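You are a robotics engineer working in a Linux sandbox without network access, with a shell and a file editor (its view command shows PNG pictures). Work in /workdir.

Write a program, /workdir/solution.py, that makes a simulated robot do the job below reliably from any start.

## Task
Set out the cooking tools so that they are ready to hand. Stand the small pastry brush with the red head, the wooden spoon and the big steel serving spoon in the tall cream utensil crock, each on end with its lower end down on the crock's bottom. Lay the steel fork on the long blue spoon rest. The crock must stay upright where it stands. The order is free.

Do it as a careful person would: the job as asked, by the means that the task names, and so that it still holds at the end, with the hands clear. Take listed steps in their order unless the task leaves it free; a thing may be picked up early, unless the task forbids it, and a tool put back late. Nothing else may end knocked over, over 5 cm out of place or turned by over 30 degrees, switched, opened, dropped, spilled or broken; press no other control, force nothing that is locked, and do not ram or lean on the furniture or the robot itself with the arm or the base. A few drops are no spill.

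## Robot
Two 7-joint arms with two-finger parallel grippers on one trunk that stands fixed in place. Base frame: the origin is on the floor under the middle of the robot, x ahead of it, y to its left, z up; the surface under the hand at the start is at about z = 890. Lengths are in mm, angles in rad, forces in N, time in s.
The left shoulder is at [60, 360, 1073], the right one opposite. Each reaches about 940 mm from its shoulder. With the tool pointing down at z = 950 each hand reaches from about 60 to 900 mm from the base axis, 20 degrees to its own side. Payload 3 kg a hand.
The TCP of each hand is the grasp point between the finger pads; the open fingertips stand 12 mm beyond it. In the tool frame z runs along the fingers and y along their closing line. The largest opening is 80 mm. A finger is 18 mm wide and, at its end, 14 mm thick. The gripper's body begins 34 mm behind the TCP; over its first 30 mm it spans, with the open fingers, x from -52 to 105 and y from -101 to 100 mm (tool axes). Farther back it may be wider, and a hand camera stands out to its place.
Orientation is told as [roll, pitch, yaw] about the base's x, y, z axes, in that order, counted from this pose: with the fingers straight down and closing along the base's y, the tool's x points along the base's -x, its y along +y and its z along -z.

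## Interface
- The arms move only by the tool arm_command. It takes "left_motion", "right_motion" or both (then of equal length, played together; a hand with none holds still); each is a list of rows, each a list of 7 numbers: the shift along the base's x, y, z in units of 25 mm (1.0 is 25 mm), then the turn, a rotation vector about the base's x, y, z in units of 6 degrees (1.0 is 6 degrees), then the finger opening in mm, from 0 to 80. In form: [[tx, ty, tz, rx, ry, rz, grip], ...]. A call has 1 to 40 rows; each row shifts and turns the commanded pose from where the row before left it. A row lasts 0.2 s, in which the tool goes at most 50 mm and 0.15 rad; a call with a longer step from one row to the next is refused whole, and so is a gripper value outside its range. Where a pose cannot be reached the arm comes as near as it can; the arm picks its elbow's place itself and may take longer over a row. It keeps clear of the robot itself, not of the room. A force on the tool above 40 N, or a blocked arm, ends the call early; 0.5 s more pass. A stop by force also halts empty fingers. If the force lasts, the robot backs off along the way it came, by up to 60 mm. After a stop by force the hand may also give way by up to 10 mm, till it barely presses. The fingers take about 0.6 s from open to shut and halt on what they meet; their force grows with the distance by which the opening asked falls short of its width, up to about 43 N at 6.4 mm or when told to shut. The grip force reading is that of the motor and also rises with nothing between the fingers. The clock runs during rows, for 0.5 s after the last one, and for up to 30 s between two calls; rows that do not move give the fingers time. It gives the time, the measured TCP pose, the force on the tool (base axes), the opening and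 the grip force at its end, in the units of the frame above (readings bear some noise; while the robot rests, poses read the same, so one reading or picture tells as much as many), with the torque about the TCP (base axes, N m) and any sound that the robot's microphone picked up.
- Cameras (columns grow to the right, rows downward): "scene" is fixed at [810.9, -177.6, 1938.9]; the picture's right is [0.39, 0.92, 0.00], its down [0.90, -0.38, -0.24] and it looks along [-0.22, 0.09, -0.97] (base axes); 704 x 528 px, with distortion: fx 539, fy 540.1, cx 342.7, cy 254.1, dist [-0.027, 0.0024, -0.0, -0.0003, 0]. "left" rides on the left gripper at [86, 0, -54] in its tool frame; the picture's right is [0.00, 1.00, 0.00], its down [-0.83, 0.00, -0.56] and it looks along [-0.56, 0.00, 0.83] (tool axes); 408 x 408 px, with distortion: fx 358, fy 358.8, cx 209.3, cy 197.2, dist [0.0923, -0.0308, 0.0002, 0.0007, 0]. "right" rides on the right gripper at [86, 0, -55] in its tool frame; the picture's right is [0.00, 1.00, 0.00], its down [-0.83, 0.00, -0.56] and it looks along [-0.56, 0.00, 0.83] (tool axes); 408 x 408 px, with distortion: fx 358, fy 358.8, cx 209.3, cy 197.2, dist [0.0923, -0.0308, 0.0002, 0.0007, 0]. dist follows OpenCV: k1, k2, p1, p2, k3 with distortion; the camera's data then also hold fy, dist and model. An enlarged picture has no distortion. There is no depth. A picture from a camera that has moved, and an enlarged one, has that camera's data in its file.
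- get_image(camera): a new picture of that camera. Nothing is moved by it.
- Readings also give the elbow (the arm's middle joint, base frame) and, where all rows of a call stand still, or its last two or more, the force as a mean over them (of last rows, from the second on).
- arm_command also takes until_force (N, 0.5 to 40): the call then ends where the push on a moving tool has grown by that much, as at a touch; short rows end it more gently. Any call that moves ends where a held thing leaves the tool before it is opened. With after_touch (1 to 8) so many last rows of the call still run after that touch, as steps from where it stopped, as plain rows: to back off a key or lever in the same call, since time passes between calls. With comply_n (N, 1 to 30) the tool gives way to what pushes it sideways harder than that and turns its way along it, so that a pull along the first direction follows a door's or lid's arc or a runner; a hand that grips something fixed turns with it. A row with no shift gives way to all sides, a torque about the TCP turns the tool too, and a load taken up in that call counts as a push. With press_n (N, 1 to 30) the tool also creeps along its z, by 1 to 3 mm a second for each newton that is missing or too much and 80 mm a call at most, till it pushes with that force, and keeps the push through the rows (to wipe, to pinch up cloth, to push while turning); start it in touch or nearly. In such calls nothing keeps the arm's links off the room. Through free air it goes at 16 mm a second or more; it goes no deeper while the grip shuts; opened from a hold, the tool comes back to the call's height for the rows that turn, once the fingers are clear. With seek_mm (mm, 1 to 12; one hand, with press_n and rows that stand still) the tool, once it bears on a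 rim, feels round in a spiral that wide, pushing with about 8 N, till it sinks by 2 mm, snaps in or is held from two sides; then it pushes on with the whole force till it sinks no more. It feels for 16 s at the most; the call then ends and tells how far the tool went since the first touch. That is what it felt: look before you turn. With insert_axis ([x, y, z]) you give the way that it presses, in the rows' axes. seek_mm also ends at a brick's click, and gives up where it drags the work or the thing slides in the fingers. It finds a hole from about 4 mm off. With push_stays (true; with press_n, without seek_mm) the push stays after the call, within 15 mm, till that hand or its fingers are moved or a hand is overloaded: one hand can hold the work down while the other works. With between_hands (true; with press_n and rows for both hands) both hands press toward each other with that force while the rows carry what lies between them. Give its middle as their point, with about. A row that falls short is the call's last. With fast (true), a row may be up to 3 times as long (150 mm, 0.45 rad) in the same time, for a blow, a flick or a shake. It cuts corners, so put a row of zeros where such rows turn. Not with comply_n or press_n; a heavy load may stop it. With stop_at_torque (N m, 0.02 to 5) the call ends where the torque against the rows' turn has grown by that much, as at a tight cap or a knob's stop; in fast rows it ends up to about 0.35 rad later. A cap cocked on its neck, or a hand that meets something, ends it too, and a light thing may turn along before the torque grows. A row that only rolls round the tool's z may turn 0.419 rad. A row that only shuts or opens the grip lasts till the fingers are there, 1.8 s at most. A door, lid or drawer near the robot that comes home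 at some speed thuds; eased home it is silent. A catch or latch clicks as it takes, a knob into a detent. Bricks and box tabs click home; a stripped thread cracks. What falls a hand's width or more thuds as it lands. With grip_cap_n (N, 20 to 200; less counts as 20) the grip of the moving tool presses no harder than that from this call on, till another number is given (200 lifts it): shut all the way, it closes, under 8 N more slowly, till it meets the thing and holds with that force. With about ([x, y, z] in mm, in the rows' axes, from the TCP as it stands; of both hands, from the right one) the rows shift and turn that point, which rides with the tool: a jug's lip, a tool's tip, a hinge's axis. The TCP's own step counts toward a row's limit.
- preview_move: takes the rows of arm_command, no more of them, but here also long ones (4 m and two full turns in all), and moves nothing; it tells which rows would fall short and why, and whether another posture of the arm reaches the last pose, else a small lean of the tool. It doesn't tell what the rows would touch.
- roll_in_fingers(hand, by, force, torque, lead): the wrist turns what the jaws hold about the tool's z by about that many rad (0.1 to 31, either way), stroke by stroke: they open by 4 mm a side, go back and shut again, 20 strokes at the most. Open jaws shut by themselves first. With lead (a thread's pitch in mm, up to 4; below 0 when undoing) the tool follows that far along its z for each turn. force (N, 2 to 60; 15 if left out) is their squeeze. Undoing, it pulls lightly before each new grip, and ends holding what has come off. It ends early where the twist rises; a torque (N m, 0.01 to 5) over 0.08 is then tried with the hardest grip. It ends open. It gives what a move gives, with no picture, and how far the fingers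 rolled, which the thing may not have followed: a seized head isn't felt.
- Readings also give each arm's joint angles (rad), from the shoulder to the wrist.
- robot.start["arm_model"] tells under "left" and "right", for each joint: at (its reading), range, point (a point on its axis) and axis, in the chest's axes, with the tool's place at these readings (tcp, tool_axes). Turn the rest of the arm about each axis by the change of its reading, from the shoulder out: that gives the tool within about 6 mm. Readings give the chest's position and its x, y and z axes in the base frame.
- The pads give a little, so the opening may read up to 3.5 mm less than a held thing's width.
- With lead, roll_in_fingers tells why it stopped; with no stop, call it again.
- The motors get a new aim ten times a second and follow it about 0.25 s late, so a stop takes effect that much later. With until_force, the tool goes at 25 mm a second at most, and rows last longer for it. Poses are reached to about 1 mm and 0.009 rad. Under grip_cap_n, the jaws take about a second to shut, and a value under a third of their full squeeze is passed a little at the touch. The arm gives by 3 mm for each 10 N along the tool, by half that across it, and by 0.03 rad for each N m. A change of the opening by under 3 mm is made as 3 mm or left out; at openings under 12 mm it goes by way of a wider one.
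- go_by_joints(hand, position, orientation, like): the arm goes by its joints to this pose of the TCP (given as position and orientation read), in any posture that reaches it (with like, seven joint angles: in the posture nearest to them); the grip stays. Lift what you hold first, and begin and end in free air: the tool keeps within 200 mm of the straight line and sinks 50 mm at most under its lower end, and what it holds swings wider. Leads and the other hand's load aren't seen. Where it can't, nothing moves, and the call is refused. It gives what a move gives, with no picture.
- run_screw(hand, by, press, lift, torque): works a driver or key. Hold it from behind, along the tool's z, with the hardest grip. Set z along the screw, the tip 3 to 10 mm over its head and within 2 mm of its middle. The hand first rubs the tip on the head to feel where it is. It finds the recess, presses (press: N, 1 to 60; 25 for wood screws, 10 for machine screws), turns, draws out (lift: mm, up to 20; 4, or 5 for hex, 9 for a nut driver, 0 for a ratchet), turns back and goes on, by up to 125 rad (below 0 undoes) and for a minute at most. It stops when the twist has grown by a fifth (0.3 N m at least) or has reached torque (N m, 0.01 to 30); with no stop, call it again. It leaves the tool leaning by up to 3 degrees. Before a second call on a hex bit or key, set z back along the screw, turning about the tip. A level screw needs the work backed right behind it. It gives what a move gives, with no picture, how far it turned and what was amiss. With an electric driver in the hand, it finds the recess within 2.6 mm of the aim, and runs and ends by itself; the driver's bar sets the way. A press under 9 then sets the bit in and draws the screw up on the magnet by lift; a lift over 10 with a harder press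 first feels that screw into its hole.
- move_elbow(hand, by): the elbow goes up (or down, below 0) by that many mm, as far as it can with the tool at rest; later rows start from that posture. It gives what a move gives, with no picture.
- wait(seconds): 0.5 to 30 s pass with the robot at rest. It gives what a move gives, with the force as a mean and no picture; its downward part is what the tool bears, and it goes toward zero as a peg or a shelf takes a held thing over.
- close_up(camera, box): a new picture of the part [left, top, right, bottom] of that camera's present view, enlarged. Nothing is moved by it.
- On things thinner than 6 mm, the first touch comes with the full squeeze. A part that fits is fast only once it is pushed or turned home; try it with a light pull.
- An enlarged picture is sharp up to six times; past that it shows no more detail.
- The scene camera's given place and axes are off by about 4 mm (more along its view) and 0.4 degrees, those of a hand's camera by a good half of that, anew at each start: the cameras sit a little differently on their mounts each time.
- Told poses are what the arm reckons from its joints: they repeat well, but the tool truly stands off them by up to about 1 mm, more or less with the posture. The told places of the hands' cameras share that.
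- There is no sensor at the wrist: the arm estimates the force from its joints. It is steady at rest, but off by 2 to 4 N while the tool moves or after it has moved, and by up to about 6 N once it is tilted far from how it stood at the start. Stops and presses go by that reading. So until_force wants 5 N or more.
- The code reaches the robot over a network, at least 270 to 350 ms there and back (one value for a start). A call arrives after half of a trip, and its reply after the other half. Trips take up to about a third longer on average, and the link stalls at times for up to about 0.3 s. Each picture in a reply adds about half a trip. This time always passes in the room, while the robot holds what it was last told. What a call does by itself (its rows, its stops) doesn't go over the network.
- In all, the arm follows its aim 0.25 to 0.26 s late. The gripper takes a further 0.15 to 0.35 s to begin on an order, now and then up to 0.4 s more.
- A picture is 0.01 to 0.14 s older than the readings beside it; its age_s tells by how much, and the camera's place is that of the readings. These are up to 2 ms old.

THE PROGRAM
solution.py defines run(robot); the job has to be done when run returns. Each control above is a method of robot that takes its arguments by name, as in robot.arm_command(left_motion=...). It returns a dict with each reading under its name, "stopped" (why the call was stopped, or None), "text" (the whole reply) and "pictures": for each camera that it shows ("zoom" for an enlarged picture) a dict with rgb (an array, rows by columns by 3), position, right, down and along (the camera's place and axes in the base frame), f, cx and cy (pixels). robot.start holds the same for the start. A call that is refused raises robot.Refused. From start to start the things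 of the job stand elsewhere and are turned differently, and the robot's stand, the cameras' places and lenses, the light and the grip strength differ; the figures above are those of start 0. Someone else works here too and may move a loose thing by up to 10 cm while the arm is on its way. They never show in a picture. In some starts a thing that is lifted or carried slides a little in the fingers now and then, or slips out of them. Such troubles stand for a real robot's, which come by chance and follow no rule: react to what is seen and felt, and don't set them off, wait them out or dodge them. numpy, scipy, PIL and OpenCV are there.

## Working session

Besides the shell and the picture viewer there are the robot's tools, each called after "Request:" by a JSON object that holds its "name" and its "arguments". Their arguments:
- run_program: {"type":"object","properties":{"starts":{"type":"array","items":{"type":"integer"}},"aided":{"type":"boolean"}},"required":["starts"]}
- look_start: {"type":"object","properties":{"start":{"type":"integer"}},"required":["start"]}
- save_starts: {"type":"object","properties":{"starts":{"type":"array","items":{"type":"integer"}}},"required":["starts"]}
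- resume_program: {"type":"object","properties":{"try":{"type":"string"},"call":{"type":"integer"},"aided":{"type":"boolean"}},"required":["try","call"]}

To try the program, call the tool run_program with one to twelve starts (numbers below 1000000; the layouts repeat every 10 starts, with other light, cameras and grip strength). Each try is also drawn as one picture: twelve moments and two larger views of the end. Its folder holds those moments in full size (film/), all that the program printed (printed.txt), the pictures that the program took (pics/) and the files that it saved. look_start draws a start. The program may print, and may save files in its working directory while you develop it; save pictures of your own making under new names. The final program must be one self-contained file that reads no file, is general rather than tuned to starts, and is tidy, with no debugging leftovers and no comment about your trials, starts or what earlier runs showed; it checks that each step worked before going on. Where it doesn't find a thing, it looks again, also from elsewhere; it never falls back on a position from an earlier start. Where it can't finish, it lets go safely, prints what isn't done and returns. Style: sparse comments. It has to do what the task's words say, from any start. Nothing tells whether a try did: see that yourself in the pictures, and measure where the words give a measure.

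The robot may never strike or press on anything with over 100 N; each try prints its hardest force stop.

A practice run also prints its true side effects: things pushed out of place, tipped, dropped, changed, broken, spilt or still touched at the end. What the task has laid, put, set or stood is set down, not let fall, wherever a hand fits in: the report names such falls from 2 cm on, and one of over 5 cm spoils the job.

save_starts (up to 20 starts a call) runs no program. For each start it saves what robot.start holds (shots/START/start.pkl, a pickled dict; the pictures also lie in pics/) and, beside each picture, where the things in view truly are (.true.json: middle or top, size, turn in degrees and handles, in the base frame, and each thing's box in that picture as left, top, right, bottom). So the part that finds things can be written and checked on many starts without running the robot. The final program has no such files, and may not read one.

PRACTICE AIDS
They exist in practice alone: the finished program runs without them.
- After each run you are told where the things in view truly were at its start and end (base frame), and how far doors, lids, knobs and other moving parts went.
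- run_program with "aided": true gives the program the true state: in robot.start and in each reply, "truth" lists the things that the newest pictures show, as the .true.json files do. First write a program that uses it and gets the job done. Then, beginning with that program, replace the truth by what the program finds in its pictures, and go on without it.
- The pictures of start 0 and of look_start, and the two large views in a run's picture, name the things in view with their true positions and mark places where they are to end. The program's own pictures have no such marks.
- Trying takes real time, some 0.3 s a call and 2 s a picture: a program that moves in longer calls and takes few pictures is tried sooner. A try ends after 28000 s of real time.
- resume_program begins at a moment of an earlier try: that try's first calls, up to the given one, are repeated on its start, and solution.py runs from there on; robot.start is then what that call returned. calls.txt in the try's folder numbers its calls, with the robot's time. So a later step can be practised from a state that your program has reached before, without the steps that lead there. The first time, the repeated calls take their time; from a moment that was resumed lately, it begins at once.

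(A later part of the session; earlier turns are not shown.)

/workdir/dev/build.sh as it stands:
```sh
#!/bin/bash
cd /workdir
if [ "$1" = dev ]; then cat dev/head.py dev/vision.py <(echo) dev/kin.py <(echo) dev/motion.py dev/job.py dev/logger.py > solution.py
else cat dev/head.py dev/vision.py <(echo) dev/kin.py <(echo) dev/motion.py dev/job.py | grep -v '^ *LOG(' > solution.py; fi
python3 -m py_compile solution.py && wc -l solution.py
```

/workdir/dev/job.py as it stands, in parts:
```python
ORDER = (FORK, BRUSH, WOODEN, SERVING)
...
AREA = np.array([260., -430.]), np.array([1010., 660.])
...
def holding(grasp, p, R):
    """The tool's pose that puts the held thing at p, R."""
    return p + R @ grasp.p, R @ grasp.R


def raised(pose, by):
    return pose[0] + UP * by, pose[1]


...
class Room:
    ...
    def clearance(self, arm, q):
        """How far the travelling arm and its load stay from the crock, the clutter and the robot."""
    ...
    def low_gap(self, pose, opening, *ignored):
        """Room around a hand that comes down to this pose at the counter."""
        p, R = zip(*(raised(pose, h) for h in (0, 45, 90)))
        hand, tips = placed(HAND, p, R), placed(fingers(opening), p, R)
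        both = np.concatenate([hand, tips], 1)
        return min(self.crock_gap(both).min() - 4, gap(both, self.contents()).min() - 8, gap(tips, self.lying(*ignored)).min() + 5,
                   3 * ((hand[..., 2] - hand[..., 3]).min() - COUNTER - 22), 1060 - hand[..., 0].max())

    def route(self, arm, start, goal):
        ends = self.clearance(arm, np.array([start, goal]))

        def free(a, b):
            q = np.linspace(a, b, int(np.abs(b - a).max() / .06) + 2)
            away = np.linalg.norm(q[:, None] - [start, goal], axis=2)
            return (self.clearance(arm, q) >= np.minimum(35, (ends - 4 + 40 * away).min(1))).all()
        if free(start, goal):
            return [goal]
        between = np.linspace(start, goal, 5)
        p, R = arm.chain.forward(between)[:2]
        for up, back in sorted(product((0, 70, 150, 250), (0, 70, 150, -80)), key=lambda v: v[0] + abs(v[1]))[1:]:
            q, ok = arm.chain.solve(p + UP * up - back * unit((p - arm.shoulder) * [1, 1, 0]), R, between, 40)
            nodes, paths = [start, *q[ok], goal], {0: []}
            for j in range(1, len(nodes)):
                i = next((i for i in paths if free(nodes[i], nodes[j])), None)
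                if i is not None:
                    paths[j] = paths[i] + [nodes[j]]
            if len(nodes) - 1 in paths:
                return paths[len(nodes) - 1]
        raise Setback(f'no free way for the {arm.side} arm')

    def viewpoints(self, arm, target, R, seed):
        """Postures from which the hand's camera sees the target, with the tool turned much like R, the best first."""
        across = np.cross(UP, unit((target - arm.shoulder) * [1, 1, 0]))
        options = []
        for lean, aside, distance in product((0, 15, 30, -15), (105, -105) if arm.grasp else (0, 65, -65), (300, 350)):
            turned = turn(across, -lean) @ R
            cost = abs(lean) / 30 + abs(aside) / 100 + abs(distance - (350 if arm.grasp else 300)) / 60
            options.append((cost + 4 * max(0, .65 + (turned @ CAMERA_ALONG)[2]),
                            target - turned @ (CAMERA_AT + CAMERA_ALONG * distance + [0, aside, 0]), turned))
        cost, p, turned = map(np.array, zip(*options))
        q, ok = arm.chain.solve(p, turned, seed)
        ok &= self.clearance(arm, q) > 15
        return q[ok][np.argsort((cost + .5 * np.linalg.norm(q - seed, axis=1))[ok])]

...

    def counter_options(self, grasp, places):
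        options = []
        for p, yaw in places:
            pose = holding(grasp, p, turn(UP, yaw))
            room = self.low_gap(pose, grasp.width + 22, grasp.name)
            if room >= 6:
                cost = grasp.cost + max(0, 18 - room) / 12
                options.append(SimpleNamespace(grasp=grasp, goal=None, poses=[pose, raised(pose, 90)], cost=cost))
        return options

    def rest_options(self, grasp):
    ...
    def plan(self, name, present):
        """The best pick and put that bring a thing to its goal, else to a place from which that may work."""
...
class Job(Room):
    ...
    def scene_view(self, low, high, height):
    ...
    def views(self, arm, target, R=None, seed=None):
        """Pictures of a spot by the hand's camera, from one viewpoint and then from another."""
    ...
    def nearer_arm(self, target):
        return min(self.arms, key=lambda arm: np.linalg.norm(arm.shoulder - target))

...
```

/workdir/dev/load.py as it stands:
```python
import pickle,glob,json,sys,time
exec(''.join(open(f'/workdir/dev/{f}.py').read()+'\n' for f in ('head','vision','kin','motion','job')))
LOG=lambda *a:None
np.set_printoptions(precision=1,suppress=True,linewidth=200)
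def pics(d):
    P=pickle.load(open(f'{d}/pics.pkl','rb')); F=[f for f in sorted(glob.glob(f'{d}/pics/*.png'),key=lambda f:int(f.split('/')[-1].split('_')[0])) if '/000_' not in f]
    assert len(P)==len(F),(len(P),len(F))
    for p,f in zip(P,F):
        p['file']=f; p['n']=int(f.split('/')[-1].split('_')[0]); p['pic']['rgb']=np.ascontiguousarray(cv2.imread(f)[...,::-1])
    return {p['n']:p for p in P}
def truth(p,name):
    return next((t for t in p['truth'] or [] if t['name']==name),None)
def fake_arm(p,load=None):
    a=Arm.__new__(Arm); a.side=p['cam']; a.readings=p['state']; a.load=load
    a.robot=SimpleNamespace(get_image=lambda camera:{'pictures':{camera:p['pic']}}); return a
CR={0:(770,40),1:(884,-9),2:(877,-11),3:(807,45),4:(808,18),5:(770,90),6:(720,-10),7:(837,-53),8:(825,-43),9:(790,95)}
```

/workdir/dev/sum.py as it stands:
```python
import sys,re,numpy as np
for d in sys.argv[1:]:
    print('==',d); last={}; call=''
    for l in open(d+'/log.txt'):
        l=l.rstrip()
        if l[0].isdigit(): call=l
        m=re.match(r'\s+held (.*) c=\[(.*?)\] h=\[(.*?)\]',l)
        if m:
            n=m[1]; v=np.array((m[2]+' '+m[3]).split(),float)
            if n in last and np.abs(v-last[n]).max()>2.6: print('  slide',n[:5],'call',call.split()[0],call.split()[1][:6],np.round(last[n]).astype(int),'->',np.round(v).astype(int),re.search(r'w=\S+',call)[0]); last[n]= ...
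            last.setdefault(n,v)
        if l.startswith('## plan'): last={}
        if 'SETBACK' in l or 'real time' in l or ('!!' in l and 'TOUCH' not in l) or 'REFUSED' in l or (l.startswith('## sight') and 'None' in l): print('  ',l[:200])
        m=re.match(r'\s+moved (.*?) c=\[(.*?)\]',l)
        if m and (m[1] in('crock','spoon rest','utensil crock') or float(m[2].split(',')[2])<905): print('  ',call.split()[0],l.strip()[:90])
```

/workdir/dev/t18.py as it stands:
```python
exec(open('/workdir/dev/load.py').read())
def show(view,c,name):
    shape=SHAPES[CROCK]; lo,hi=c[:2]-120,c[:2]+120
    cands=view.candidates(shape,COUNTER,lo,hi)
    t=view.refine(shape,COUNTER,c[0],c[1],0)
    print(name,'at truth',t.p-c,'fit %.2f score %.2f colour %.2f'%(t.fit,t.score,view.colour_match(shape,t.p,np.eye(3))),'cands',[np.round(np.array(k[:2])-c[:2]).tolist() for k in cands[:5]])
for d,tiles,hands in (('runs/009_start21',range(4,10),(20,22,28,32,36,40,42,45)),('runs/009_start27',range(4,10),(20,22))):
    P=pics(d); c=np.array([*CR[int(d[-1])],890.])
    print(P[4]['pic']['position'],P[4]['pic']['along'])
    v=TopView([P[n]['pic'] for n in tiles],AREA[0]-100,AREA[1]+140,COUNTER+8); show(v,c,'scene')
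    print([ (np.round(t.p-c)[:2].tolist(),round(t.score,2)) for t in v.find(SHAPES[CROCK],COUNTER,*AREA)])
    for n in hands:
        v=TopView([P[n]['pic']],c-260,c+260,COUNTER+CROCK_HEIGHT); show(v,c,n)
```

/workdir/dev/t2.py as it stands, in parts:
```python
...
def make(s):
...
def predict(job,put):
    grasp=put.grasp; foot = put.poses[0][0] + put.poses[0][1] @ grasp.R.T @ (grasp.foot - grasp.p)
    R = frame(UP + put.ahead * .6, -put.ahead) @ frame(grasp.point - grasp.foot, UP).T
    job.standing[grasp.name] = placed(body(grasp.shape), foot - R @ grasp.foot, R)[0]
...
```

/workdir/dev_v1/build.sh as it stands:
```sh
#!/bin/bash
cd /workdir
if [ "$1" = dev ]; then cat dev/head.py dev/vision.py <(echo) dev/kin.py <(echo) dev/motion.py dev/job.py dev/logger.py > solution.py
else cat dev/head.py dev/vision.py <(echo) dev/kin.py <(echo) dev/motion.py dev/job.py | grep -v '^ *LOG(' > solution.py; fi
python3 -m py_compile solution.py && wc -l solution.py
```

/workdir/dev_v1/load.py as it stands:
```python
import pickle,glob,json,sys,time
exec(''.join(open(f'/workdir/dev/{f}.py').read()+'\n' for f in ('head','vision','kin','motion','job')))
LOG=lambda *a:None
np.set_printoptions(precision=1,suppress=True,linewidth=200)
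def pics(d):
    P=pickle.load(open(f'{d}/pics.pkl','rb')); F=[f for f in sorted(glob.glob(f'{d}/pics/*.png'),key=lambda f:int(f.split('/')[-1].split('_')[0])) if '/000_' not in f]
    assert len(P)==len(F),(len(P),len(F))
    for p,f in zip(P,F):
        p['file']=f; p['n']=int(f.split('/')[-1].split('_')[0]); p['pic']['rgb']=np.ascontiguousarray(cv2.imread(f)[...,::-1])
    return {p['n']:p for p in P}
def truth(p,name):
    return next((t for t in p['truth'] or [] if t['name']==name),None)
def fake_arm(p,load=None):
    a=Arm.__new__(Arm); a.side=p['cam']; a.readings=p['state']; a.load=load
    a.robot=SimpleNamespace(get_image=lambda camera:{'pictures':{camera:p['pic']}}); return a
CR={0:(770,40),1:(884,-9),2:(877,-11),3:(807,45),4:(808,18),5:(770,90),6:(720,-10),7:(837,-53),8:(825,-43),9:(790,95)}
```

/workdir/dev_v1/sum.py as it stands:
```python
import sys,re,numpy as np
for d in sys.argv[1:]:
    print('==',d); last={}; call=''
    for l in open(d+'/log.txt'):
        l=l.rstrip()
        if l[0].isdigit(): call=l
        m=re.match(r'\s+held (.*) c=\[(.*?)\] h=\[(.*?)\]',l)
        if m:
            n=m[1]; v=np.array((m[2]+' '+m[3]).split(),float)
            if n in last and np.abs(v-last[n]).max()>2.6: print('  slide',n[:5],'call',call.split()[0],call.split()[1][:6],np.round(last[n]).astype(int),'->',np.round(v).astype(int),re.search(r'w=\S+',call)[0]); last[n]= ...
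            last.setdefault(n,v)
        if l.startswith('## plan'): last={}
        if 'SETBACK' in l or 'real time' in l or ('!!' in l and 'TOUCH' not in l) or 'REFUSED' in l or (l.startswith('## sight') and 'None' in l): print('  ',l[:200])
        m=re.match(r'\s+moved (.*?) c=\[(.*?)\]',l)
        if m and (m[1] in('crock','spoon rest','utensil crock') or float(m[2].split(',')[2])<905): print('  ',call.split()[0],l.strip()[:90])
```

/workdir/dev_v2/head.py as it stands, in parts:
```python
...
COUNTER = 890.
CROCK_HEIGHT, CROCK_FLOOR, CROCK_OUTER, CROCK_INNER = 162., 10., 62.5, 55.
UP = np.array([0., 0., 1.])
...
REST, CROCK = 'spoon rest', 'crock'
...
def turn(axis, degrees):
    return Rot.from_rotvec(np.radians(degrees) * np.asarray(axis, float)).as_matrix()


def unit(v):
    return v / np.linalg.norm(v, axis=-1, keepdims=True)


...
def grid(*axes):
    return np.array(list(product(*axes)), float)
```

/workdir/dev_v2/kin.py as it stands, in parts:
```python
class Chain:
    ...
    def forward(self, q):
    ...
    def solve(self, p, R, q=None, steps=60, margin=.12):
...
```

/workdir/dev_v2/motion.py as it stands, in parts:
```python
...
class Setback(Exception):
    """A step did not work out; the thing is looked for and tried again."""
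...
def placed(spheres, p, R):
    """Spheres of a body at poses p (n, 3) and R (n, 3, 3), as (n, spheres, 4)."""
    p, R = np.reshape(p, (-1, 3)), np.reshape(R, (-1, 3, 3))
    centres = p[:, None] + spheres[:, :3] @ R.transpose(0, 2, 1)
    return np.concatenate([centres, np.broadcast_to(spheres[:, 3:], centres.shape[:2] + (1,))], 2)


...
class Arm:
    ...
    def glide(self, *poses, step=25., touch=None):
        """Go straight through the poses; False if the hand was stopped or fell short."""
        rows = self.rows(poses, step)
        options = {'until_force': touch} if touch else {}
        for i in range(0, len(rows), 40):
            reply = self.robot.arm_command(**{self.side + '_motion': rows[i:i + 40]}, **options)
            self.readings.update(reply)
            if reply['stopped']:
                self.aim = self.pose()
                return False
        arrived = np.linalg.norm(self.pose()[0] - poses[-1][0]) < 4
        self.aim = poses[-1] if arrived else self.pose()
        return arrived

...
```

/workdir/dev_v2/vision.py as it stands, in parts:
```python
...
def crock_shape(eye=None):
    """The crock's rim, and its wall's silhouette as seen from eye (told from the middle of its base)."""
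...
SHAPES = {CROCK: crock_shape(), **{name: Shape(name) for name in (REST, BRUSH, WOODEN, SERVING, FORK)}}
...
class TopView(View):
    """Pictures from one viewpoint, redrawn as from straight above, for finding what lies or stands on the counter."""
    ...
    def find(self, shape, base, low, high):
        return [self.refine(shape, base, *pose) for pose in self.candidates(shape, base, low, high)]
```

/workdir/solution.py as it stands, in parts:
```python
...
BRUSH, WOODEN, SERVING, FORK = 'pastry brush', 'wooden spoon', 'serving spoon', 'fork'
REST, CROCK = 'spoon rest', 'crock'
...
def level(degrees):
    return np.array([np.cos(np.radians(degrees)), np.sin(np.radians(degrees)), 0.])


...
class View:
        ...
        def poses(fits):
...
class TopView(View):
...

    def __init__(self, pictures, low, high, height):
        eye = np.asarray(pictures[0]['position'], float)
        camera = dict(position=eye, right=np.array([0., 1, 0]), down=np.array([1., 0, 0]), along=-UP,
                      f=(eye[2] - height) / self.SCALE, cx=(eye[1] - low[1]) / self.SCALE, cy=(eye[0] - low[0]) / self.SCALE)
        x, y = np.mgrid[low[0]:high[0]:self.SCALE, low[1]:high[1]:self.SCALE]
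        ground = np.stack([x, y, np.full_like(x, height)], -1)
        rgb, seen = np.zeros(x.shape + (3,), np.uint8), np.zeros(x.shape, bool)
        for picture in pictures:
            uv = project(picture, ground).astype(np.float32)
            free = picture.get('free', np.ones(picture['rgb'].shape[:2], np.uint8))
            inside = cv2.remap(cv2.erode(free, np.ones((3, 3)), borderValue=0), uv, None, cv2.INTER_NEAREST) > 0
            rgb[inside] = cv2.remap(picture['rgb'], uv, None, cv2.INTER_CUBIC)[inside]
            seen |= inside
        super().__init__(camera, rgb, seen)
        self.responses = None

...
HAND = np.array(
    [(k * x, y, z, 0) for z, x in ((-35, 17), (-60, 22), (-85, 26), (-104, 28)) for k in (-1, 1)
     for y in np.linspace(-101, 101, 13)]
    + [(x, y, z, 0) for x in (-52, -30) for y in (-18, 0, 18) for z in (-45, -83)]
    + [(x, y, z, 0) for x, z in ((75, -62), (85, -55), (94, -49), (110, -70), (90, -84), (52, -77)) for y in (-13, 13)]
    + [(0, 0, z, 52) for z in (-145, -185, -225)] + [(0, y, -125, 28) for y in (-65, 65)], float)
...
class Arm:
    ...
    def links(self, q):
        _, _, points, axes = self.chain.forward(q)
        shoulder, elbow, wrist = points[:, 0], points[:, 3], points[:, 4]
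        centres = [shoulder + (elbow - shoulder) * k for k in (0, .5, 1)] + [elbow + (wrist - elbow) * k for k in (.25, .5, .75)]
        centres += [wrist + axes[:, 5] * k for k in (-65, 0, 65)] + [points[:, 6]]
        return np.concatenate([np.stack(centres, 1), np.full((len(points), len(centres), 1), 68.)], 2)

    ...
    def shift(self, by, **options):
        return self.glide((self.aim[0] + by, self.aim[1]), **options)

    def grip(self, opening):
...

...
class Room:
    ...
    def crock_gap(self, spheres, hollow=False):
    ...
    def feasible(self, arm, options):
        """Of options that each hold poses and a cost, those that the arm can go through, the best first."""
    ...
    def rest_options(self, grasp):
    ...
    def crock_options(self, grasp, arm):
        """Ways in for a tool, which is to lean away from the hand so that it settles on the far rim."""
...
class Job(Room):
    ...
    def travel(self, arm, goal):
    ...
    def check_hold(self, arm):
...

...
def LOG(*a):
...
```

View /tmp/sheet.png

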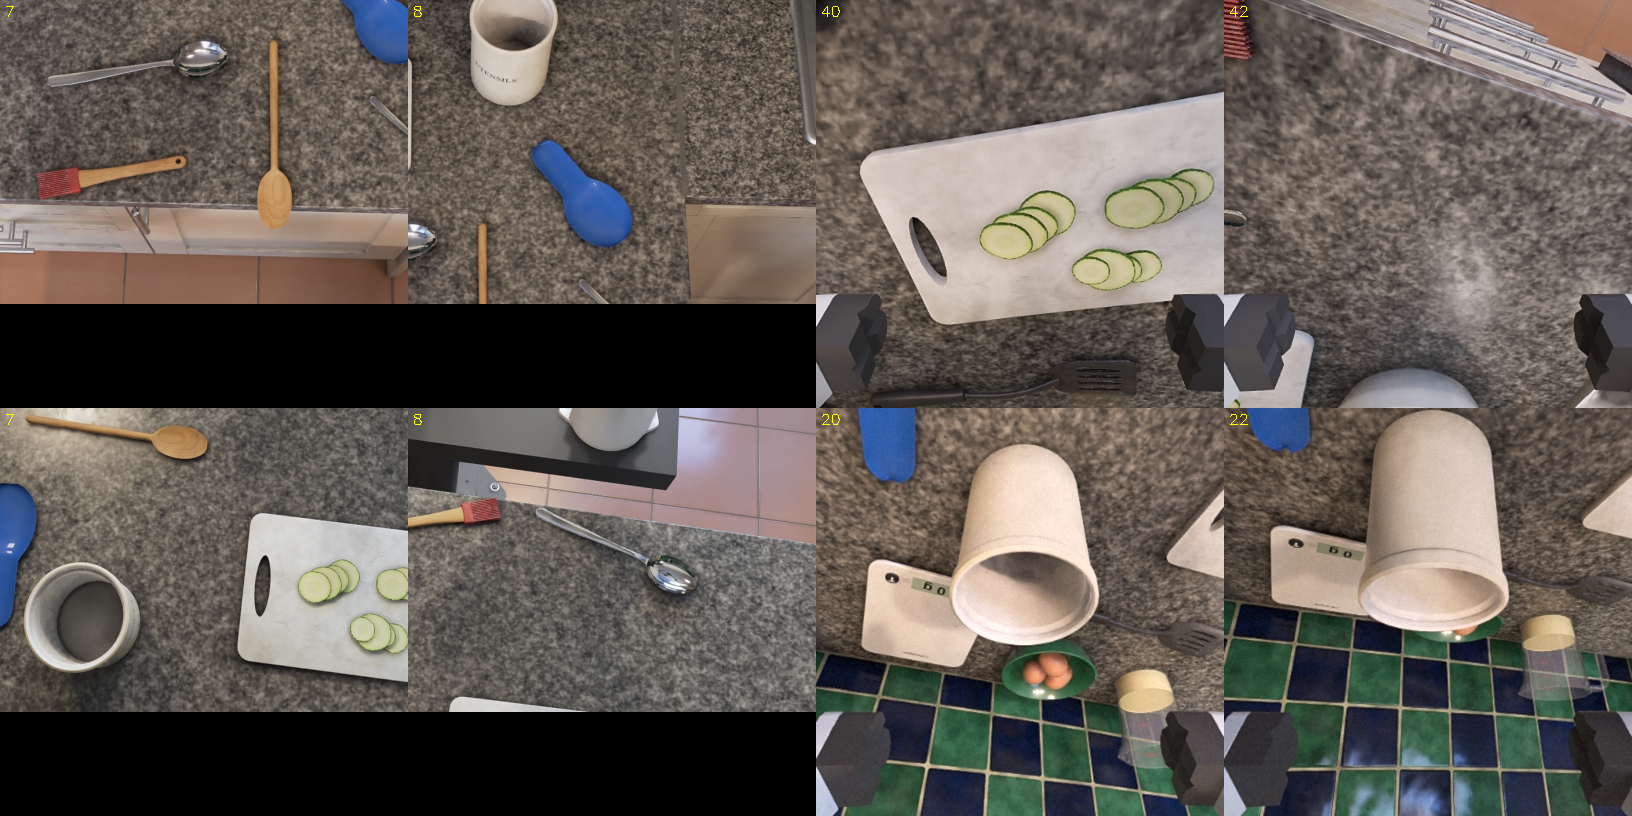

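```bash
cd /workdir && cat > dev/ed.py <<'E'
class Ed:
    def __init__(s,f): s.f=f'/workdir/dev/{f}.py'; s.s=open(s.f).read()
    def __call__(s,a,b,n=1):
        assert s.s.count(a)==n,(a,s.s.count(a)); s.s=s.s.replace(a,b); open(s.f,'w').write(s.s)
E
python3 - <<'E'
exec(open('/workdir/dev/ed.py').read())
v=Ed('vision')
v("        best, best_yaw = np.full((rows, columns), -9., np.float32), np.zeros((rows, columns))\n","")
v("""        for yaw in [0] if shape.name == CROCK else range(0, 360, 3):
""","""        for yaw in [0] if shape.name == CROCK else range(0, 360, 3):
""")
v("for _ in range(5):","for _ in range(count if shape.name == CROCK else 5):")
v("""        if not spin:
            shape = crock_shape(self.camera['position'] - p)
        weights = shape.weights / shape.weights.sum()
        for along, across, angle, n in ((8, 4, 3, 4), (2, .8, .6, 2), (.6, .3, .2, 1)):
            k = np.arange(-n, n + 1) / n
            moves = grid(k * (along if spin else across), k * across, np.unique(k * angle * spin))
""","""        stages = (8, 4, 3, 4), (2, .8, .6, 2), (.6, .3, .2, 1)
        if shape.name == CROCK:
            shape, stages = crock_shape(self.camera['position'] - p), ((18, 18, 0, 12), (1.2, 1.2, 0, 3))
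        weights = shape.weights / shape.weights.sum()
        for along, across, angle, n in stages:
            k = np.arange(-n, n + 1) / n
            moves = grid(k * along, k * across, np.unique(k * angle))
""")
v("p, spin = np.array([x, y, base], float), int(shape.name != CROCK)","p = np.array([x, y, base], float)")
v("        if spin:\n","        if shape.name != CROCK:\n")
j=Ed('job')
j("def scene_view(self, low, high, height):","def scene_view(self, low, high, *heights):")
j("np.arange(low[1], high[1] + 1, 20), [height])","np.arange(low[1], high[1] + 1, 20), heights)")
j("return TopView(tiles, low - 100, high + 140, height)","return TopView(tiles, low - 140, high + 180, heights[0])")
j("view = self.scene_view(*AREA, COUNTER + 8)","view = self.scene_view(*AREA, COUNTER + 8, COUNTER + CROCK_HEIGHT)")
j("""        spots = grid((480, 760), (-260, 0, 260, 500), [COUNTER])
        for spot in spots[np.argsort(np.abs(spots[:, 1]), kind='stable')]:
            for picture in self.views(self.nearer_arm(spot), spot):
""","""        spots = grid((470, 660, 850), (-220, 0, 220, 440), [COUNTER])
        for spot in spots[np.argsort(np.abs(spots[:, 1]), kind='stable')]:
            for picture in self.views(self.nearer_arm(spot), spot + UP * CROCK_HEIGHT * (name == CROCK)):
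""")
E
python3 dev/t18.py | grep -v 'fit 0.0'; python3 - <<'E'
import json,glob,numpy as np
for f in sorted(glob.glob('/workdir/shots/*/pics/000_scene.json')+glob.glob('/workdir/runs/009*/pics/000_scene.json')):
    j=json.load(open(f)); print(np.round(j['position']).astype(int).tolist(),round(j['f']),end='; ')
E
```

```text
[ 114.8   45.5 2226.3] [ 0.3  0.  -0.9]
scene at truth [ 4.1 -7.1  0. ] fit 0.77 score 0.77 colour 0.96 cands [[3.0, -6.0], [-48.0, 0.0], [-75.0, -3.0], [-21.0, -6.0], [-99.0, -57.0]]
[([-171.0, 537.0], np.float64(0.23)), ([-157.0, 502.0], np.float64(0.27)), ([-101.0, 533.0], np.float64(0.26)), ([-171.0, 533.0], np.float64(0.27)), ([-115.0, 502.0], np.float64(0.18)), ([4.0, -7.0], np.float64(0.77)), ([-166.0, 551.0], np.float64(0.2)), ([-104.0, 523.0], np.float64(0.19)), ([-101.0, 538.0], np.float64(0.23)), ([-481.0, -104.0], np.float64(0.14)), ([-141.0, 325.0], np.float64(0.13)), ([-192.0, 193.0], np.float64(0.12)), ([-125.0, 231.0], np.float64(0.15)), ([-196.0, 315.0], np.float64(0.11)), ([-128.0, 195.0], np.float64(0.16)), ([-198.0, 351.0], np.float64(0.11))]
22 at truth [0.7 0.4 0. ] fit 0.83 score 0.20 colour 0.50 cands [[-114.0, 9.0], [-90.0, 15.0], [-90.0, 51.0], [-114.0, -15.0], [-117.0, 33.0]]
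36 at truth [ 10.5 -18.4   0. ] fit 0.17 score 0.02 colour 0.50 cands [[-120.0, -114.0], [-96.0, -120.0], [-66.0, -120.0], [-96.0, -96.0], [-120.0, -90.0]]
40 at truth [-10.5  14.3   0. ] fit 0.11 score 0.01 colour 0.50 cands [[-120.0, 117.0], [-96.0, 111.0], [-63.0, 102.0], [-114.0, 81.0], [-60.0, 63.0]]
[ 858.4  120.2 1991.7] [-0.4 -0.1 -0.9]
scene at truth [0.  0.7 0. ] fit 0.80 score 0.80 colour 0.97 cands [[0.0, 0.0], [-6.0, 24.0], [-99.0, -93.0], [-117.0, -15.0], [18.0, 24.0]]
[([0.0, 1.0], np.float64(0.8)), ([-59.0, 553.0], np.float64(0.26)), ([-73.0, 553.0], np.float64(0.25)), ([-39.0, 578.0], np.float64(0.25)), ([-44.0, 308.0], np.float64(0.23)), ([-97.0, 597.0], np.float64(0.24)), ([-370.0, -38.0], np.float64(0.18)), ([-402.0, -54.0], np.float64(0.14)), ([-394.0, 464.0], np.float64(0.09)), ([-48.0, 380.0], np.float64(0.2)), ([-334.0, -29.0], np.float64(0.13)), ([-511.0, 515.0], np.float64(0.13)), ([-280.0, -101.0], np.float64(0.14)), ([2.0, 6.0], np.float64(0.55)), ([-485.0, 513.0], np.float64(0.11)), ([-116.0, 272.0], np.float64(0.14))]
20 at truth [3.4 1.1 0. ] fit 0.70 score 0.70 colour 0.97 cands [[12.0, 3.0], [-12.0, -6.0], [111.0, 72.0], [-75.0, -6.0], [54.0, -69.0]]
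22 at truth [3.7 0.7 0. ] fit 0.61 score 0.61 colour 0.97 cands [[18.0, 6.0], [-6.0, -3.0], [0.0, -69.0], [114.0, -102.0], [99.0, 6.0]]
[706, 178, 1992] 608; [115, 46, 2226] 664; [789, -47, 1893] 546; [764, 175, 1920] 710; [409, 30, 2058] 545; [950, 500, 2254] 710; [820, -222, 1885] 491; [858, 120, 1992] 593; [543, 193, 2324] 710; [774, 170, 1937] 705; [596, -296, 2240] 710; [889, -88, 1894] 446; [811, -178, 1939] 539; [313, 111, 1921] 419; [845, 185, 1961] 644; [753, -212, 1893] 506; [428, 239, 1888] 539; [660, -143, 1916] 473; [245, 122, 2037] 566; [925, 216, 1937] 602; [276, 238, 2236] 710; [557, 212, 2051] 570; [813, -130, 1946] 509; [519, 26, 1958] 474; [225, 44, 1861] 435; [657, 239, 1926] 640; [265, 269, 2034] 504; [880, 328, 1940] 632; [758, 176, 1919] 710; [829, 470, 2318] 710; [672, -80, 1979] 492; [572, -44, 2303] 710; 
```

```bash
cd /workdir && cat > dev/t19.py <<'E'
exec(open('/workdir/dev/load.py').read())
# crock detector on every free-standing hand picture: positives and negatives
pos,neg=[],[]
for d in sys.argv[1:]:
    P=pics(d); c=np.array([*CR[int(d[-1])],890.])
    for n,p in P.items():
        if p['asked'] not in('left','right'): continue
        pic=p['pic']; e=np.array(pic['position']); a=np.array(pic['along'])
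        if e[2]<1120 or a[2]>-.45: continue
        spot=e+a*(1052-e[2])/a[2]; spot[2]=890
        v=TopView([pic],spot-300,spot+300,1052)
        ts=v.find(SHAPES[CROCK],COUNTER,spot-160,spot+160)
        good=[t for t in ts if np.linalg.norm(t.p-c)<9]; bad=[t for t in ts if np.linalg.norm(t.p-c)>=9]
        vis=np.linalg.norm(spot-c)<50
        if vis: pos.append((round(max([0]+[t.score for t in good]),2),d[-2:],n))
        t=max(bad,key=lambda t:t.score); 
        if t.score>max([0]+[t.score for t in good]): neg.append((round(t.score,2),d[-2:],n,round(np.linalg.norm(t.p-c))))
print(len(pos),[(float(a),b,c) for a,b,c in sorted(pos)[:8]]); print(len(neg),[(float(a),*b) for a,*b in sorted(neg)[-8:]])
E
python3 dev/t19.py runs/009_start* & python3 dev/t19.py runs/008_start*; wait
```

```text
40 [(0.5, 't9', 182), (0.53, 't3', 175), (0.54, 't7', 161), (0.55, 't3', 85), (0.55, 't3', 148), (0.56, 't5', 102), (0.57, 't2', 116), (0.59, 't0', 140)]
84 [(0.2, 't0', 19, 816), (0.2, 't7', 103, 327), (0.21, 't1', 18, 828), (0.22, 't3', 14, 840), (0.23, 't6', 13, 655), (0.23, 't9', 15, 858), (0.26, 't8', 18, 783), (0.27, 't5', 15, 848)]
44 [(0.44, '28', 128), (0.53, '22', 81), (0.54, '27', 143), (0.56, '27', 113), (0.57, '24', 86), (0.57, '24', 115), (0.57, '24', 143), (0.58, '25', 222)]
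115 [(0.21, '24', 18, 802), (0.22, '20', 16, 818), (0.22, '33', 16, 840), (0.23, '28', 16, 780), (0.24, '26', 20, 654), (0.24, '29', 13, 859), (0.24, '39', 20, 858), (0.25, '25', 18, 846)]
```

```bash
cd /workdir && python3 dev/sum.py runs/009_start* | grep -v -E 'spoon rest c|real time|REFUSED|sight crock' | cut -c1-140 | sed 's/the commanded.*//; s/arm_command//; s/F=\[.*\]//'
```

```text
== runs/009_start20
   99 moved serving spoon c=[545.0, 424.0, 901.0] yaw=86.0 tilt=11 z=[884.0, 918.0] h=[[543.0, 3
   ## SETBACK serving spoon it has been moved
  slide servi call 125 arm_co [33 -1 24 68  0 37] -> [34 -2 23 68 -3 36] w=8.8
== runs/009_start21
   ## SETBACK crock the crock is nowhere to be seen
== runs/009_start22
   67 moved wooden spoon c=[628.0, -31.0, 898.0] yaw=0.0 tilt=0 z=[890.0, 906.0] h=[[572.0, -31.
   ## SETBACK wooden spoon it has been moved
== runs/009_start23
   21 moved fork c=[639.0, -160.0, 901.0] yaw=164.0 tilt=0 z=[890.0, 912.0] h=[[666.0, -167.0, 8
   ## SETBACK fork it has been moved
  slide fork call 41 go_by_ [ -1  -1   4 -28   0   1] -> [ -4   0   5 -31   0   0] w=6.1
  slide woode call 92 go_by_ [32  1 28 79  1 58] -> [33  1 31 81  2 60] w=9.6
  slide servi call 119 arm_co [28  0 28 60  0 48] -> [29  0 27 62  0 44] w=9.0
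== runs/009_start24
  slide pastr call 60 arm_co [66  1 50 99  1 70] -> [66 -1 55 98  0 76] w=35.0
  slide woode call 81 go_by_ [34  1 29 81  0 58] -> [34  0 34 80  0 63] w=9.4
  slide woode call 84 arm_co [34  0 34 80  0 63] -> [35 -1 37 83 -1 66] w=9.0
  slide servi call 106 go_by_ [29  0 30 60  0 49] -> [25  0 26 58  0 45] w=8.6
== runs/009_start25
   35  r t=60.2 p=[434.7, -135.8, 980.4] w=0.0  !! stopped in row 6 (right hand): the held thing left the tool
   35 moved fork c=[441.0, -124.0, 901.0] yaw=-114.0 tilt=0 z=[890.0, 912.0] h=[[452.0, -99.0, 8
   ## SETBACK fork it slipped out of the fingers
   56  r t=95.9 p=[440.7, -126.3, 983.5] w=0.0  !! stopped in row 7 (right hand): the held thing left the tool
   56 moved fork c=[443.0, -107.0, 901.0] yaw=-121.0 tilt=0 z=[890.0, 912.0] h=[[457.0, -83.0, 8
   ## SETBACK fork it slipped out of the fingers
  slide fork call 80 go_by_ [ 11   0   8 -16  -1   5] -> [  8   1   9 -18   2   4] w=7.0
  slide pastr call 101 go_by_ [ 68   0  52 102  -2  72] -> [66  0 56 98  0 78] w=35.0
   103  r t=178.6 p=[463.7, 231.5, 1104.3] w=0.0  !! heard: thud | stopped in row 8 (right hand): the held thi
   103 moved pastry brush c=[556.0, 244.0, 897.0] yaw=-146.0 tilt=178 z=[890.0, 905.0] h=[[588.0,
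   ## SETBACK pastry brush it slipped out of the fingers
   104 moved pastry brush c=[556.0, 244.0, 895.0] yaw=-146.0 tilt=179 z=[888.0, 902.0] h=[[588.0,
  slide pastr call 127 go_by_ [62  0 49 96  0 68] -> [60  1 55 92  1 77] w=35.0
  slide servi call 176 go_by_ [25  0 27 58 -1 47] -> [23  1 26 56  1 44] w=8.4
== runs/009_start26
   56  l t=107.2 p=[579.1, 103.4, 974.7] w=4.8  !! stopped in row 6 (left hand): the held thing left the tool; 
   56 moved pastry brush c=[507.0, 77.0, 896.0] yaw=26.0 tilt=0 z=[890.0, 901.0] h=[[472.0, 60.0
   ## SETBACK pastry brush it slipped out of the fingers
   81  r t=147.8 p=[584.3, 115.5, 972.2] w=25.3  !! stopped in row 6 (right hand): the held thing left the too
   81 moved pastry brush c=[511.0, 77.0, 896.0] yaw=23.0 tilt=0 z=[890.0, 901.0] h=[[476.0, 62.0
   ## SETBACK pastry brush it slipped out of the fingers
  slide pastr call 107 go_by_ [70  0 53 37  0 34] -> [66  0 59 34  1 37] w=16.7
   130  r t=243.6 p=[544.3, -99.7, 955.6] w=0.0  !! stopped in row 5 (right hand): the held thing left the too
   130 moved wooden spoon c=[500.0, -104.0, 898.0] yaw=-1.0 tilt=12 z=[885.0, 911.0] h=[[445.0, -
   ## SETBACK wooden spoon it slipped out of the fingers
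  slide servi call 183 arm_co [26  0 29 58  0 48] -> [26  1 28 58  1 45] w=8.8
== runs/009_start27
   ## SETBACK crock the crock is not where it was
== runs/009_start28
   22 moved fork c=[552.0, -236.0, 901.0] yaw=21.0 tilt=0 z=[890.0, 912.0] h=[[527.0, -246.0, 89
   ## SETBACK fork it has been moved
== runs/009_start29
   24 moved fork c=[478.0, -164.0, 901.0] yaw=172.0 tilt=0 z=[890.0, 912.0] h=[[505.0, -167.0, 8
   ## SETBACK fork it has been moved
  slide servi call 122 arm_co [28  1 29 60  1 49] -> [30  0 26 64 -1 43] w=9.0
== runs/009_start33
   23 moved fork c=[587.0, -124.0, 901.0] yaw=166.0 tilt=0 z=[890.0, 912.0] h=[[613.0, -131.0, 8
   ## SETBACK fork it has been moved
  slide fork call 44 go_by_ [ -5   0   4 -33   0   0] -> [ -6   0   2 -33   0  -3] w=5.8
  slide pastr call 70 arm_co [66  0 51 33  0 32] -> [62 -1 59 30  0 36] w=16.8
  slide woode call 94 go_by_ [34  0 29 81  1 59] -> [34  0 31 80  0 62] w=9.5
   115  l t=226.8 p=[547.1, 317.1, 979.0] w=0.0  !! stopped in row 6 (left hand): the held thing left the tool
   ## SETBACK serving spoon it slipped out of the fingers
  slide servi call 136 go_by_ [31  0 24 66 -1 37] -> [31  0 22 66  0 33] w=8.0
== runs/009_start39
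   35  r t=64.5 p=[543.0, -184.2, 980.9] w=0.0  !! stopped in row 6 (right hand): the held thing left the too
   35 moved fork c=[553.0, -194.0, 901.0] yaw=165.0 tilt=0 z=[890.0, 912.0] h=[[579.0, -201.0, 8
   ## SETBACK fork it slipped out of the fingers
  slide pastr call 81 go_by_ [72  0 54 38  1 36] -> [68  0 59 36  0 38] w=16.7
   133 go_by_joints l t=271.5 p=[529.0, 150.0, 1047.7] w=0.0  dq=1.77 !! stopped (left hand): the held thing left the tool;
   133 moved serving spoon c=[531.0, 184.0, 901.0] yaw=-105.0 tilt=1 z=[890.0, 912.0] h=[[540.0, 
   ## SETBACK serving spoon it slipped out of the fingers
   154  l t=307.7 p=[521.2, 146.3, 1001.8] w=0.0  !! stopped in row 7 (left hand): the held thing left the tool;
   154 moved serving spoon c=[531.0, 185.0, 901.0] yaw=-104.0 tilt=12 z=[884.0, 918.0] h=[[541.0,
   ## SETBACK serving spoon it slipped out of the fingers
  slide servi call 182 arm_co [35  1 24 68 -1 43] -> [38  2 23 69  0 40] w=9.1
```

```bash
cd /workdir && cat > dev/t20.py <<'E'
__name__='x'; exec(open('/workdir/dev/t2.py').read())
for s in range(10):
    job=make(s); o=f'{s}'
    for n in ORDER:
        a,b=job.plan(n,None); arm=a.arm; start=job.things[n].p; del job.things[n]; arm.grasp=a.grasp
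        nodes=[a.posture]+job.route(arm,a.posture,b.posture)
        q=np.vstack([np.linspace(u,v,20) for u,v in zip(nodes,nodes[1:])]); p,R=arm.chain.forward(q)[:2]
        c=placed(a.grasp.load,p,R)[...,:3].mean(1); L=np.linalg.norm(np.diff(c,axis=0),axis=1).sum()
        i=c[:,0].argmin(); k=c[:,1].argmin()
        o+=f' | {n[:4]} n{len(nodes)-1} x{start[0]:.0f}>{c[i,0]:.0f}@{c[i,2]-890:.0f} y{start[1]:.0f}>{c[k,1]:.0f} L{L:.0f}'
        arm.grasp=None
        if b.goal==CROCK: predict(job,b)
    print(o)
E
python3 dev/t20.py; sed -n '/^9[6-9] /,/^104 /p' runs/009_start25/log.txt | cut -c1-130
```

```text
0 | fork n2 x465>465@96 y-124>-148 L365 | past n3 x568>512@166 y36>36 L444 | wood n3 x624>624@98 y-176>-176 L512 | serv n3 x499>499@173 y346>16 L664
1 | fork n1 x474>474@96 y-183>-183 L217 | past n2 x420>350@96 y253>-11 L1041 | wood n2 x487>487@98 y25>-18 L503 | serv n2 x576>576@103 y225>-34 L555
2 | fork n1 x429>429@96 y-209>-209 L238 | past n2 x572>572@96 y224>-13 L527 | wood n2 x550>550@98 y-50>-50 L542 | serv n3 x436>436@173 y125>-39 L688
3 | fork n1 x604>604@96 y-224>-224 L192 | past n3 x572>572@96 y33>33 L465 | wood n3 x550>494@168 y-50>-50 L588 | serv n2 x521>521@103 y291>13 L580
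4 | fork n1 x510>510@96 y-184>-184 L253 | past n2 x414>414@96 y158>17 L587 | wood n3 x567>514@168 y-42>-42 L472 | serv n2 x384>316@103 y393>-6 L952
5 | fork n3 x435>435@96 y-134>-134 L573 | past n3 x477>477@166 y249>93 L536 | wood n3 x550>492@168 y0>0 L483 | serv n3 x546>546@103 y437>66 L653
6 | fork n2 x524>524@96 y-259>-259 L370 | past n3 x501>438@166 y78>-9 L635 | wood n3 x500>438@168 y-100>-138 L580 | serv n3 x493>493@103 y248>-34 L593
7 | fork n2 x426>426@96 y-194>-210 L351 | past n2 x383>383@96 y73>-53 L647 | wood n3 x569>569@168 y-82>-82 L515 | serv n2 x390>390@103 y355>-77 L788
8 | fork n2 x501>501@96 y-274>-274 L319 | past n2 x501>501@96 y84>-45 L502 | wood n3 x550>487@168 y-100>-131 L604 | serv n3 x501>501@103 y282>-69 L714
9 | fork n2 x544>544@96 y-185>-185 L435 | past n2 x633>633@96 y155>95 L385 | wood n2 x610>610@98 y-106>-106 L513 | serv n2 x480>480@103 y219>63 L438
96 arm_command r t=169.2 p=[396.3, 223.8, 906.6] w=58.0 F=[0.5, -0.1, 0.7]
97 arm_command r t=171.1 p=[396.4, 223.7, 906.7] w=35.2 F=[0.5, 0.0, 0.7]
      held pastry brush c=[68.4 -0.5 51.9] h=[101.5  -1.6  72.2] foot=890.0
## width 35.20 36.04
98 get_image right
## pic
99 arm_command r t=173.8 p=[395.4, 224.5, 997.0] w=35.2 F=[0.1, 0.4, -1.5]
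      held pastry brush c=[68.3 -0.7 52.2] h=[101.4  -1.8  72.5] foot=980.0
100 close_up scene
## crock ([ 0.1 -0.3  0. ] 0.82)
101 go_by_joints r t=175.8 p=[396.3, 224.1, 1067.2] w=35.0 F=[0.0, 1.0, -1.3] dq=0.05
      held pastry brush c=[65.7 -0.2 56.5] h=[97.7 -0.5 78.3] foot=1039.0
102 go_by_joints REFUSED it found no way there; nothing moved
103 arm_command r t=178.6 p=[463.7, 231.5, 1104.3] w=0.0 F=[0.7, -0.4, -0.1] !! heard: thud | stopped in row 8 (right hand): the h
      moved pastry brush c=[556.0, 244.0, 897.0] yaw=-146.0 tilt=178 z=[890.0, 905.0] h=[[588.0, 266.0, 898.0]]
## SETBACK pastry brush it slipped out of the fingers
104 arm_command r t=180.6 p=[463.8, 231.5, 1104.4] w=80.0 F=[0.7, -0.3, 0.2]
```

```bash
cd /workdir && python3 - <<'E'
exec(open('/workdir/dev/ed.py').read())
j=Ed('job')
a=j.s.index("    def route(self, arm, start, goal):"); b=j.s.index("    def viewpoints(")
j(j.s[a:b],'''    def overhang(self, arm, q):
        """How far the load's middle is beyond the near edges of the part of the counter where things have lain."""
        if not arm.grasp:
            return 0
        corner = np.min([thing.p for thing in (arm.origin.thing, *self.homes.values(), *self.things.values())], 0)
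        return (corner - placed(arm.grasp.load, *arm.chain.forward(q)[:2])[..., :3].mean(1))[:, :2].max()

    def route(self, arm, start, goal):
        ends = self.clearance(arm, np.array([start, goal]))

        def free(a, b, leeway):
            q = np.linspace(a, b, int(np.abs(b - a).max() / .06) + 2)
            needed = np.minimum(35, (ends - 4 + 40 * np.linalg.norm(q[:, None] - [start, goal], axis=2)).min(1))
            return self.overhang(arm, q) < leeway and (self.clearance(arm, q) >= needed).all()
        between = np.linspace(start, goal, 5)
        p, R = arm.chain.forward(between)[:2]
        detours = sorted(product((0, 70, 150, 250), (0, 70, 150, -80)), key=lambda v: v[0] + abs(v[1]))
        for leeway, (up, back) in product((12, 999), detours):
            q, ok = arm.chain.solve(p + UP * up - back * unit((p - arm.shoulder) * [1, 1, 0]), R, between, 40)
            nodes, paths = [start, *q[ok & bool(up or back)], goal], {0: []}
            for j in range(1, len(nodes)):
                i = next((i for i in paths if free(nodes[i], nodes[j], leeway)), None)
                if i is not None:
                    paths[j] = paths[i] + [nodes[j]]
            if len(nodes) - 1 in paths:
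                return paths[len(nodes) - 1]
        raise Setback(f'no free way for the {arm.side} arm')

''')
j("""    def counter_options(self, grasp, places):
        options = []
        for p, yaw in places:
            pose = holding(grasp, p, turn(UP, yaw))
            room = self.low_gap(pose, grasp.width + 22, grasp.name)
            if room >= 6:
                cost = grasp.cost + max(0, 18 - room) / 12
                options.append(SimpleNamespace(grasp=grasp, goal=None, poses=[pose, raised(pose, 90)], cost=cost))
        return options
""","""    def counter_options(self, grasp, places):
        options = []
        for p, yaw in places:
            pose = holding(grasp, p, turn(UP, yaw))
            room = self.low_gap(pose, grasp.width + 22, grasp.name)
            if room >= 6:
                cost = grasp.cost + max(0, 18 - room) / 12
                options.append(SimpleNamespace(grasp=grasp, goal=None, p=p, poses=[pose, raised(pose, 90)], cost=cost))
        return options
""")
j("(arm.origin.thing, *self.homes","(arm.origin, *self.homes")
E
sed -i 's/arm.grasp=a.grasp$/arm.grasp=a.grasp; arm.origin=a/' dev/t20.py; time python3 dev/t20.py
```

```text
0 | fork n2 x465>465@96 y-124>-148 L365 | past n3 x568>512@166 y36>36 L444 | wood n3 x624>624@98 y-176>-176 L512 | serv n3 x499>499@173 y346>16 L664
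1 | fork n1 x474>474@96 y-183>-183 L217 | past n2 x420>420@96 y253>-11 L646 | wood n2 x487>487@98 y25>-18 L503 | serv n2 x576>576@103 y225>-34 L555
2 | fork n1 x429>429@96 y-209>-209 L238 | past n2 x572>572@96 y224>-13 L527 | wood n2 x550>550@98 y-50>-50 L542 | serv n3 x436>436@173 y125>-39 L688
3 | fork n1 x604>604@96 y-224>-224 L192 | past n3 x572>572@96 y33>33 L465 | wood n3 x550>550@98 y-50>-50 L508 | serv n2 x521>521@103 y291>13 L580
4 | fork n1 x510>510@96 y-184>-184 L253 | past n2 x414>414@96 y158>17 L587 | wood n3 x567>514@168 y-42>-42 L472 | serv n2 x384>384@103 y393>-6 L731
5 | fork n3 x435>435@96 y-134>-134 L573 | past n3 x477>477@166 y249>93 L536 | wood n3 x550>492@168 y0>0 L483 | serv n3 x546>546@103 y437>66 L653
6 | fork n2 x524>524@96 y-259>-259 L370 | past n3 x501>501@96 y78>-12 L617 | wood n3 x500>500@98 y-100>-135 L494 | serv n3 x493>493@103 y248>-34 L593
7 | fork n2 x426>426@96 y-194>-210 L351 | past n2 x383>383@96 y73>-53 L647 | wood n3 x569>569@168 y-82>-82 L515 | serv n2 x390>390@103 y355>-77 L788
8 | fork n2 x501>501@96 y-274>-274 L319 | past n2 x501>501@96 y84>-45 L502 | wood n3 x550>550@98 y-100>-127 L504 | serv n3 x501>501@103 y282>-69 L714
9 | fork n2 x544>544@96 y-185>-185 L435 | past n2 x633>633@96 y155>95 L385 | wood n2 x610>610@98 y-106>-106 L513 | serv n2 x480>480@103 y219>63 L438
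real	0m26.561s
user	0m26.415s
sys	0m0.328s
```

```bash
cd /workdir && cat > dev/inject.py <<'E'

# dev-only fault injection, chosen by layout
_LAYOUT = {(465, -124): 0, (474, -183): 1, (429, -209): 2, (604, -224): 3, (510, -184): 4, (435, -134): 5, (524, -259): 6, (426, -194): 7, (501, -274): 8, (544, -185): 9}
_MODES = MODES_HERE
_Job = Job
class Job(_Job):
    def __init__(s, robot):
        super().__init__(robot)
        c = next(t['centre'] for t in robot.start['truth'] if t['name'] == FORK)
        s.layout = min(_LAYOUT.items(), key=lambda kv: np.hypot(*np.subtract(kv[0], c[:2])))[1]
        s.modes = dict(_MODES.get(s.layout, {})); s.rng = np.random.default_rng(int(abs(robot.start['pictures']['scene']['position'][0]) * 10))
        LOG('MODES', s.modes)
    def take(s, key):
        if s.modes.get(key, 0):
            v = s.modes.pop(key); LOG('INJECT', key, v); return v
    def pick_up(s, pick):
        super().pick_up(pick)
        name, arm = pick.grasp.name, pick.arm
        left = s.modes.get(('flip', name), 0)
        if left and pick.grasp.shape is SHAPES[name]:
            s.modes[('flip', name)] = left - 1; LOG('INJECT flip', name)
            p, R = pick.poses[1]; opts = []
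            for k in (1, -1):
                for pitch in (0, 20, -20):
                    axis = R @ pick.grasp.R.T @ [1, 0, 0]
                    Rn = turn(np.cross(UP, axis), pitch) @ turn(axis, k * s.rng.uniform(75, 100)) @ R
                    opts.append(SimpleNamespace(poses=[(np.array([max(p[0], 520), np.clip(p[1], -130, 400), 1040.]), Rn)], cost=abs(pitch) / 20))
            opts = [o for o in s.feasible(arm, opts) if arm.links(o.posture)[0, 3:, 2].min() > 990 and s.crock_gap(placed(HAND, *o.poses[0]))[0] > 20]
            if opts:
                s.travel(arm, opts[0].posture)
            arm.opening = 80.; arm.shift(-arm.aim[1][:, 2] * 50, step=10); arm.shift(UP * 60); arm.grip(0); s.check_hold(arm)
        v = s.take(('stale', name))
        if v:
            goal = REST if name == FORK else CROCK
            s.things[goal].p = s.things[goal].p + v
            s.offset = v
    def lay_on_rest(s, arm, put):
        if getattr(s, 'offset', None) is not None:
            s.offset = None; put = s.feasible(arm, s.rest_options(put.grasp))[0]
        super().lay_on_rest(arm, put)
    def stand_in_crock(s, arm, put):
        if getattr(s, 'offset', None) is not None:
            s.offset = None; put = s.feasible(arm, s.crock_options(put.grasp, arm))[0]
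        super().stand_in_crock(arm, put)
    def still_there(s, arm, name, lengthwise=()):
        near = super().still_there(arm, name, lengthwise)
        v = near and s.take(('along', name))
        if v: s.things[name].p = s.things[name].p + v * level(near.yaw)
        return near
    def survey(s):
        super().survey()
        for name in (*ORDER, CROCK, REST):
            if s.take(('hide', name)): s.things.pop(name, None)
    def goal_options(s, grasp, arm):
        return [] if ('shift', grasp.name) in s.modes and grasp.name not in s.handled else super().goal_options(grasp, arm)
E
cat > dev/build_inject.sh <<'E'
#!/bin/bash
cd /workdir; dev/build.sh dev >/dev/null; python3 - "$1" <<'P'
import sys
open('/workdir/solution.py','a').write(open('/workdir/dev/inject.py').read().replace('MODES_HERE',sys.argv[1]))
P
python3 -m py_compile solution.py
E
chmod +x dev/build_inject.sh
dev/build_inject.sh "{0:{('flip',SERVING):3}, 1:{('flip',FORK):3}, 2:{('flip',WOODEN):1,('flip',SERVING):3}, 3:{('stale',FORK):(40,-50,0),('stale',WOODEN):(-50,40,0)}, 4:{('along',FORK):-32,('along',WOODEN):-35}, 5:{('hide',CROCK):1,('hide',FORK):1}, 6:{('shift',FORK):1,('shift',SERVING):1}, 7:{('flip',FORK):3,('along',WOODEN):-70}, 8:{('shift',BRUSH):1,('shift',WOODEN):1,('hide',REST):1}, 9:{('flip',SERVING):3,('stale',BRUSH):(20,20,0)}}"; sed -i "s/if 'SETBACK' in l/if 'INJECT' in l or 'SETBACK' in l/" dev/sum.py
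```

```text
(no output)
```

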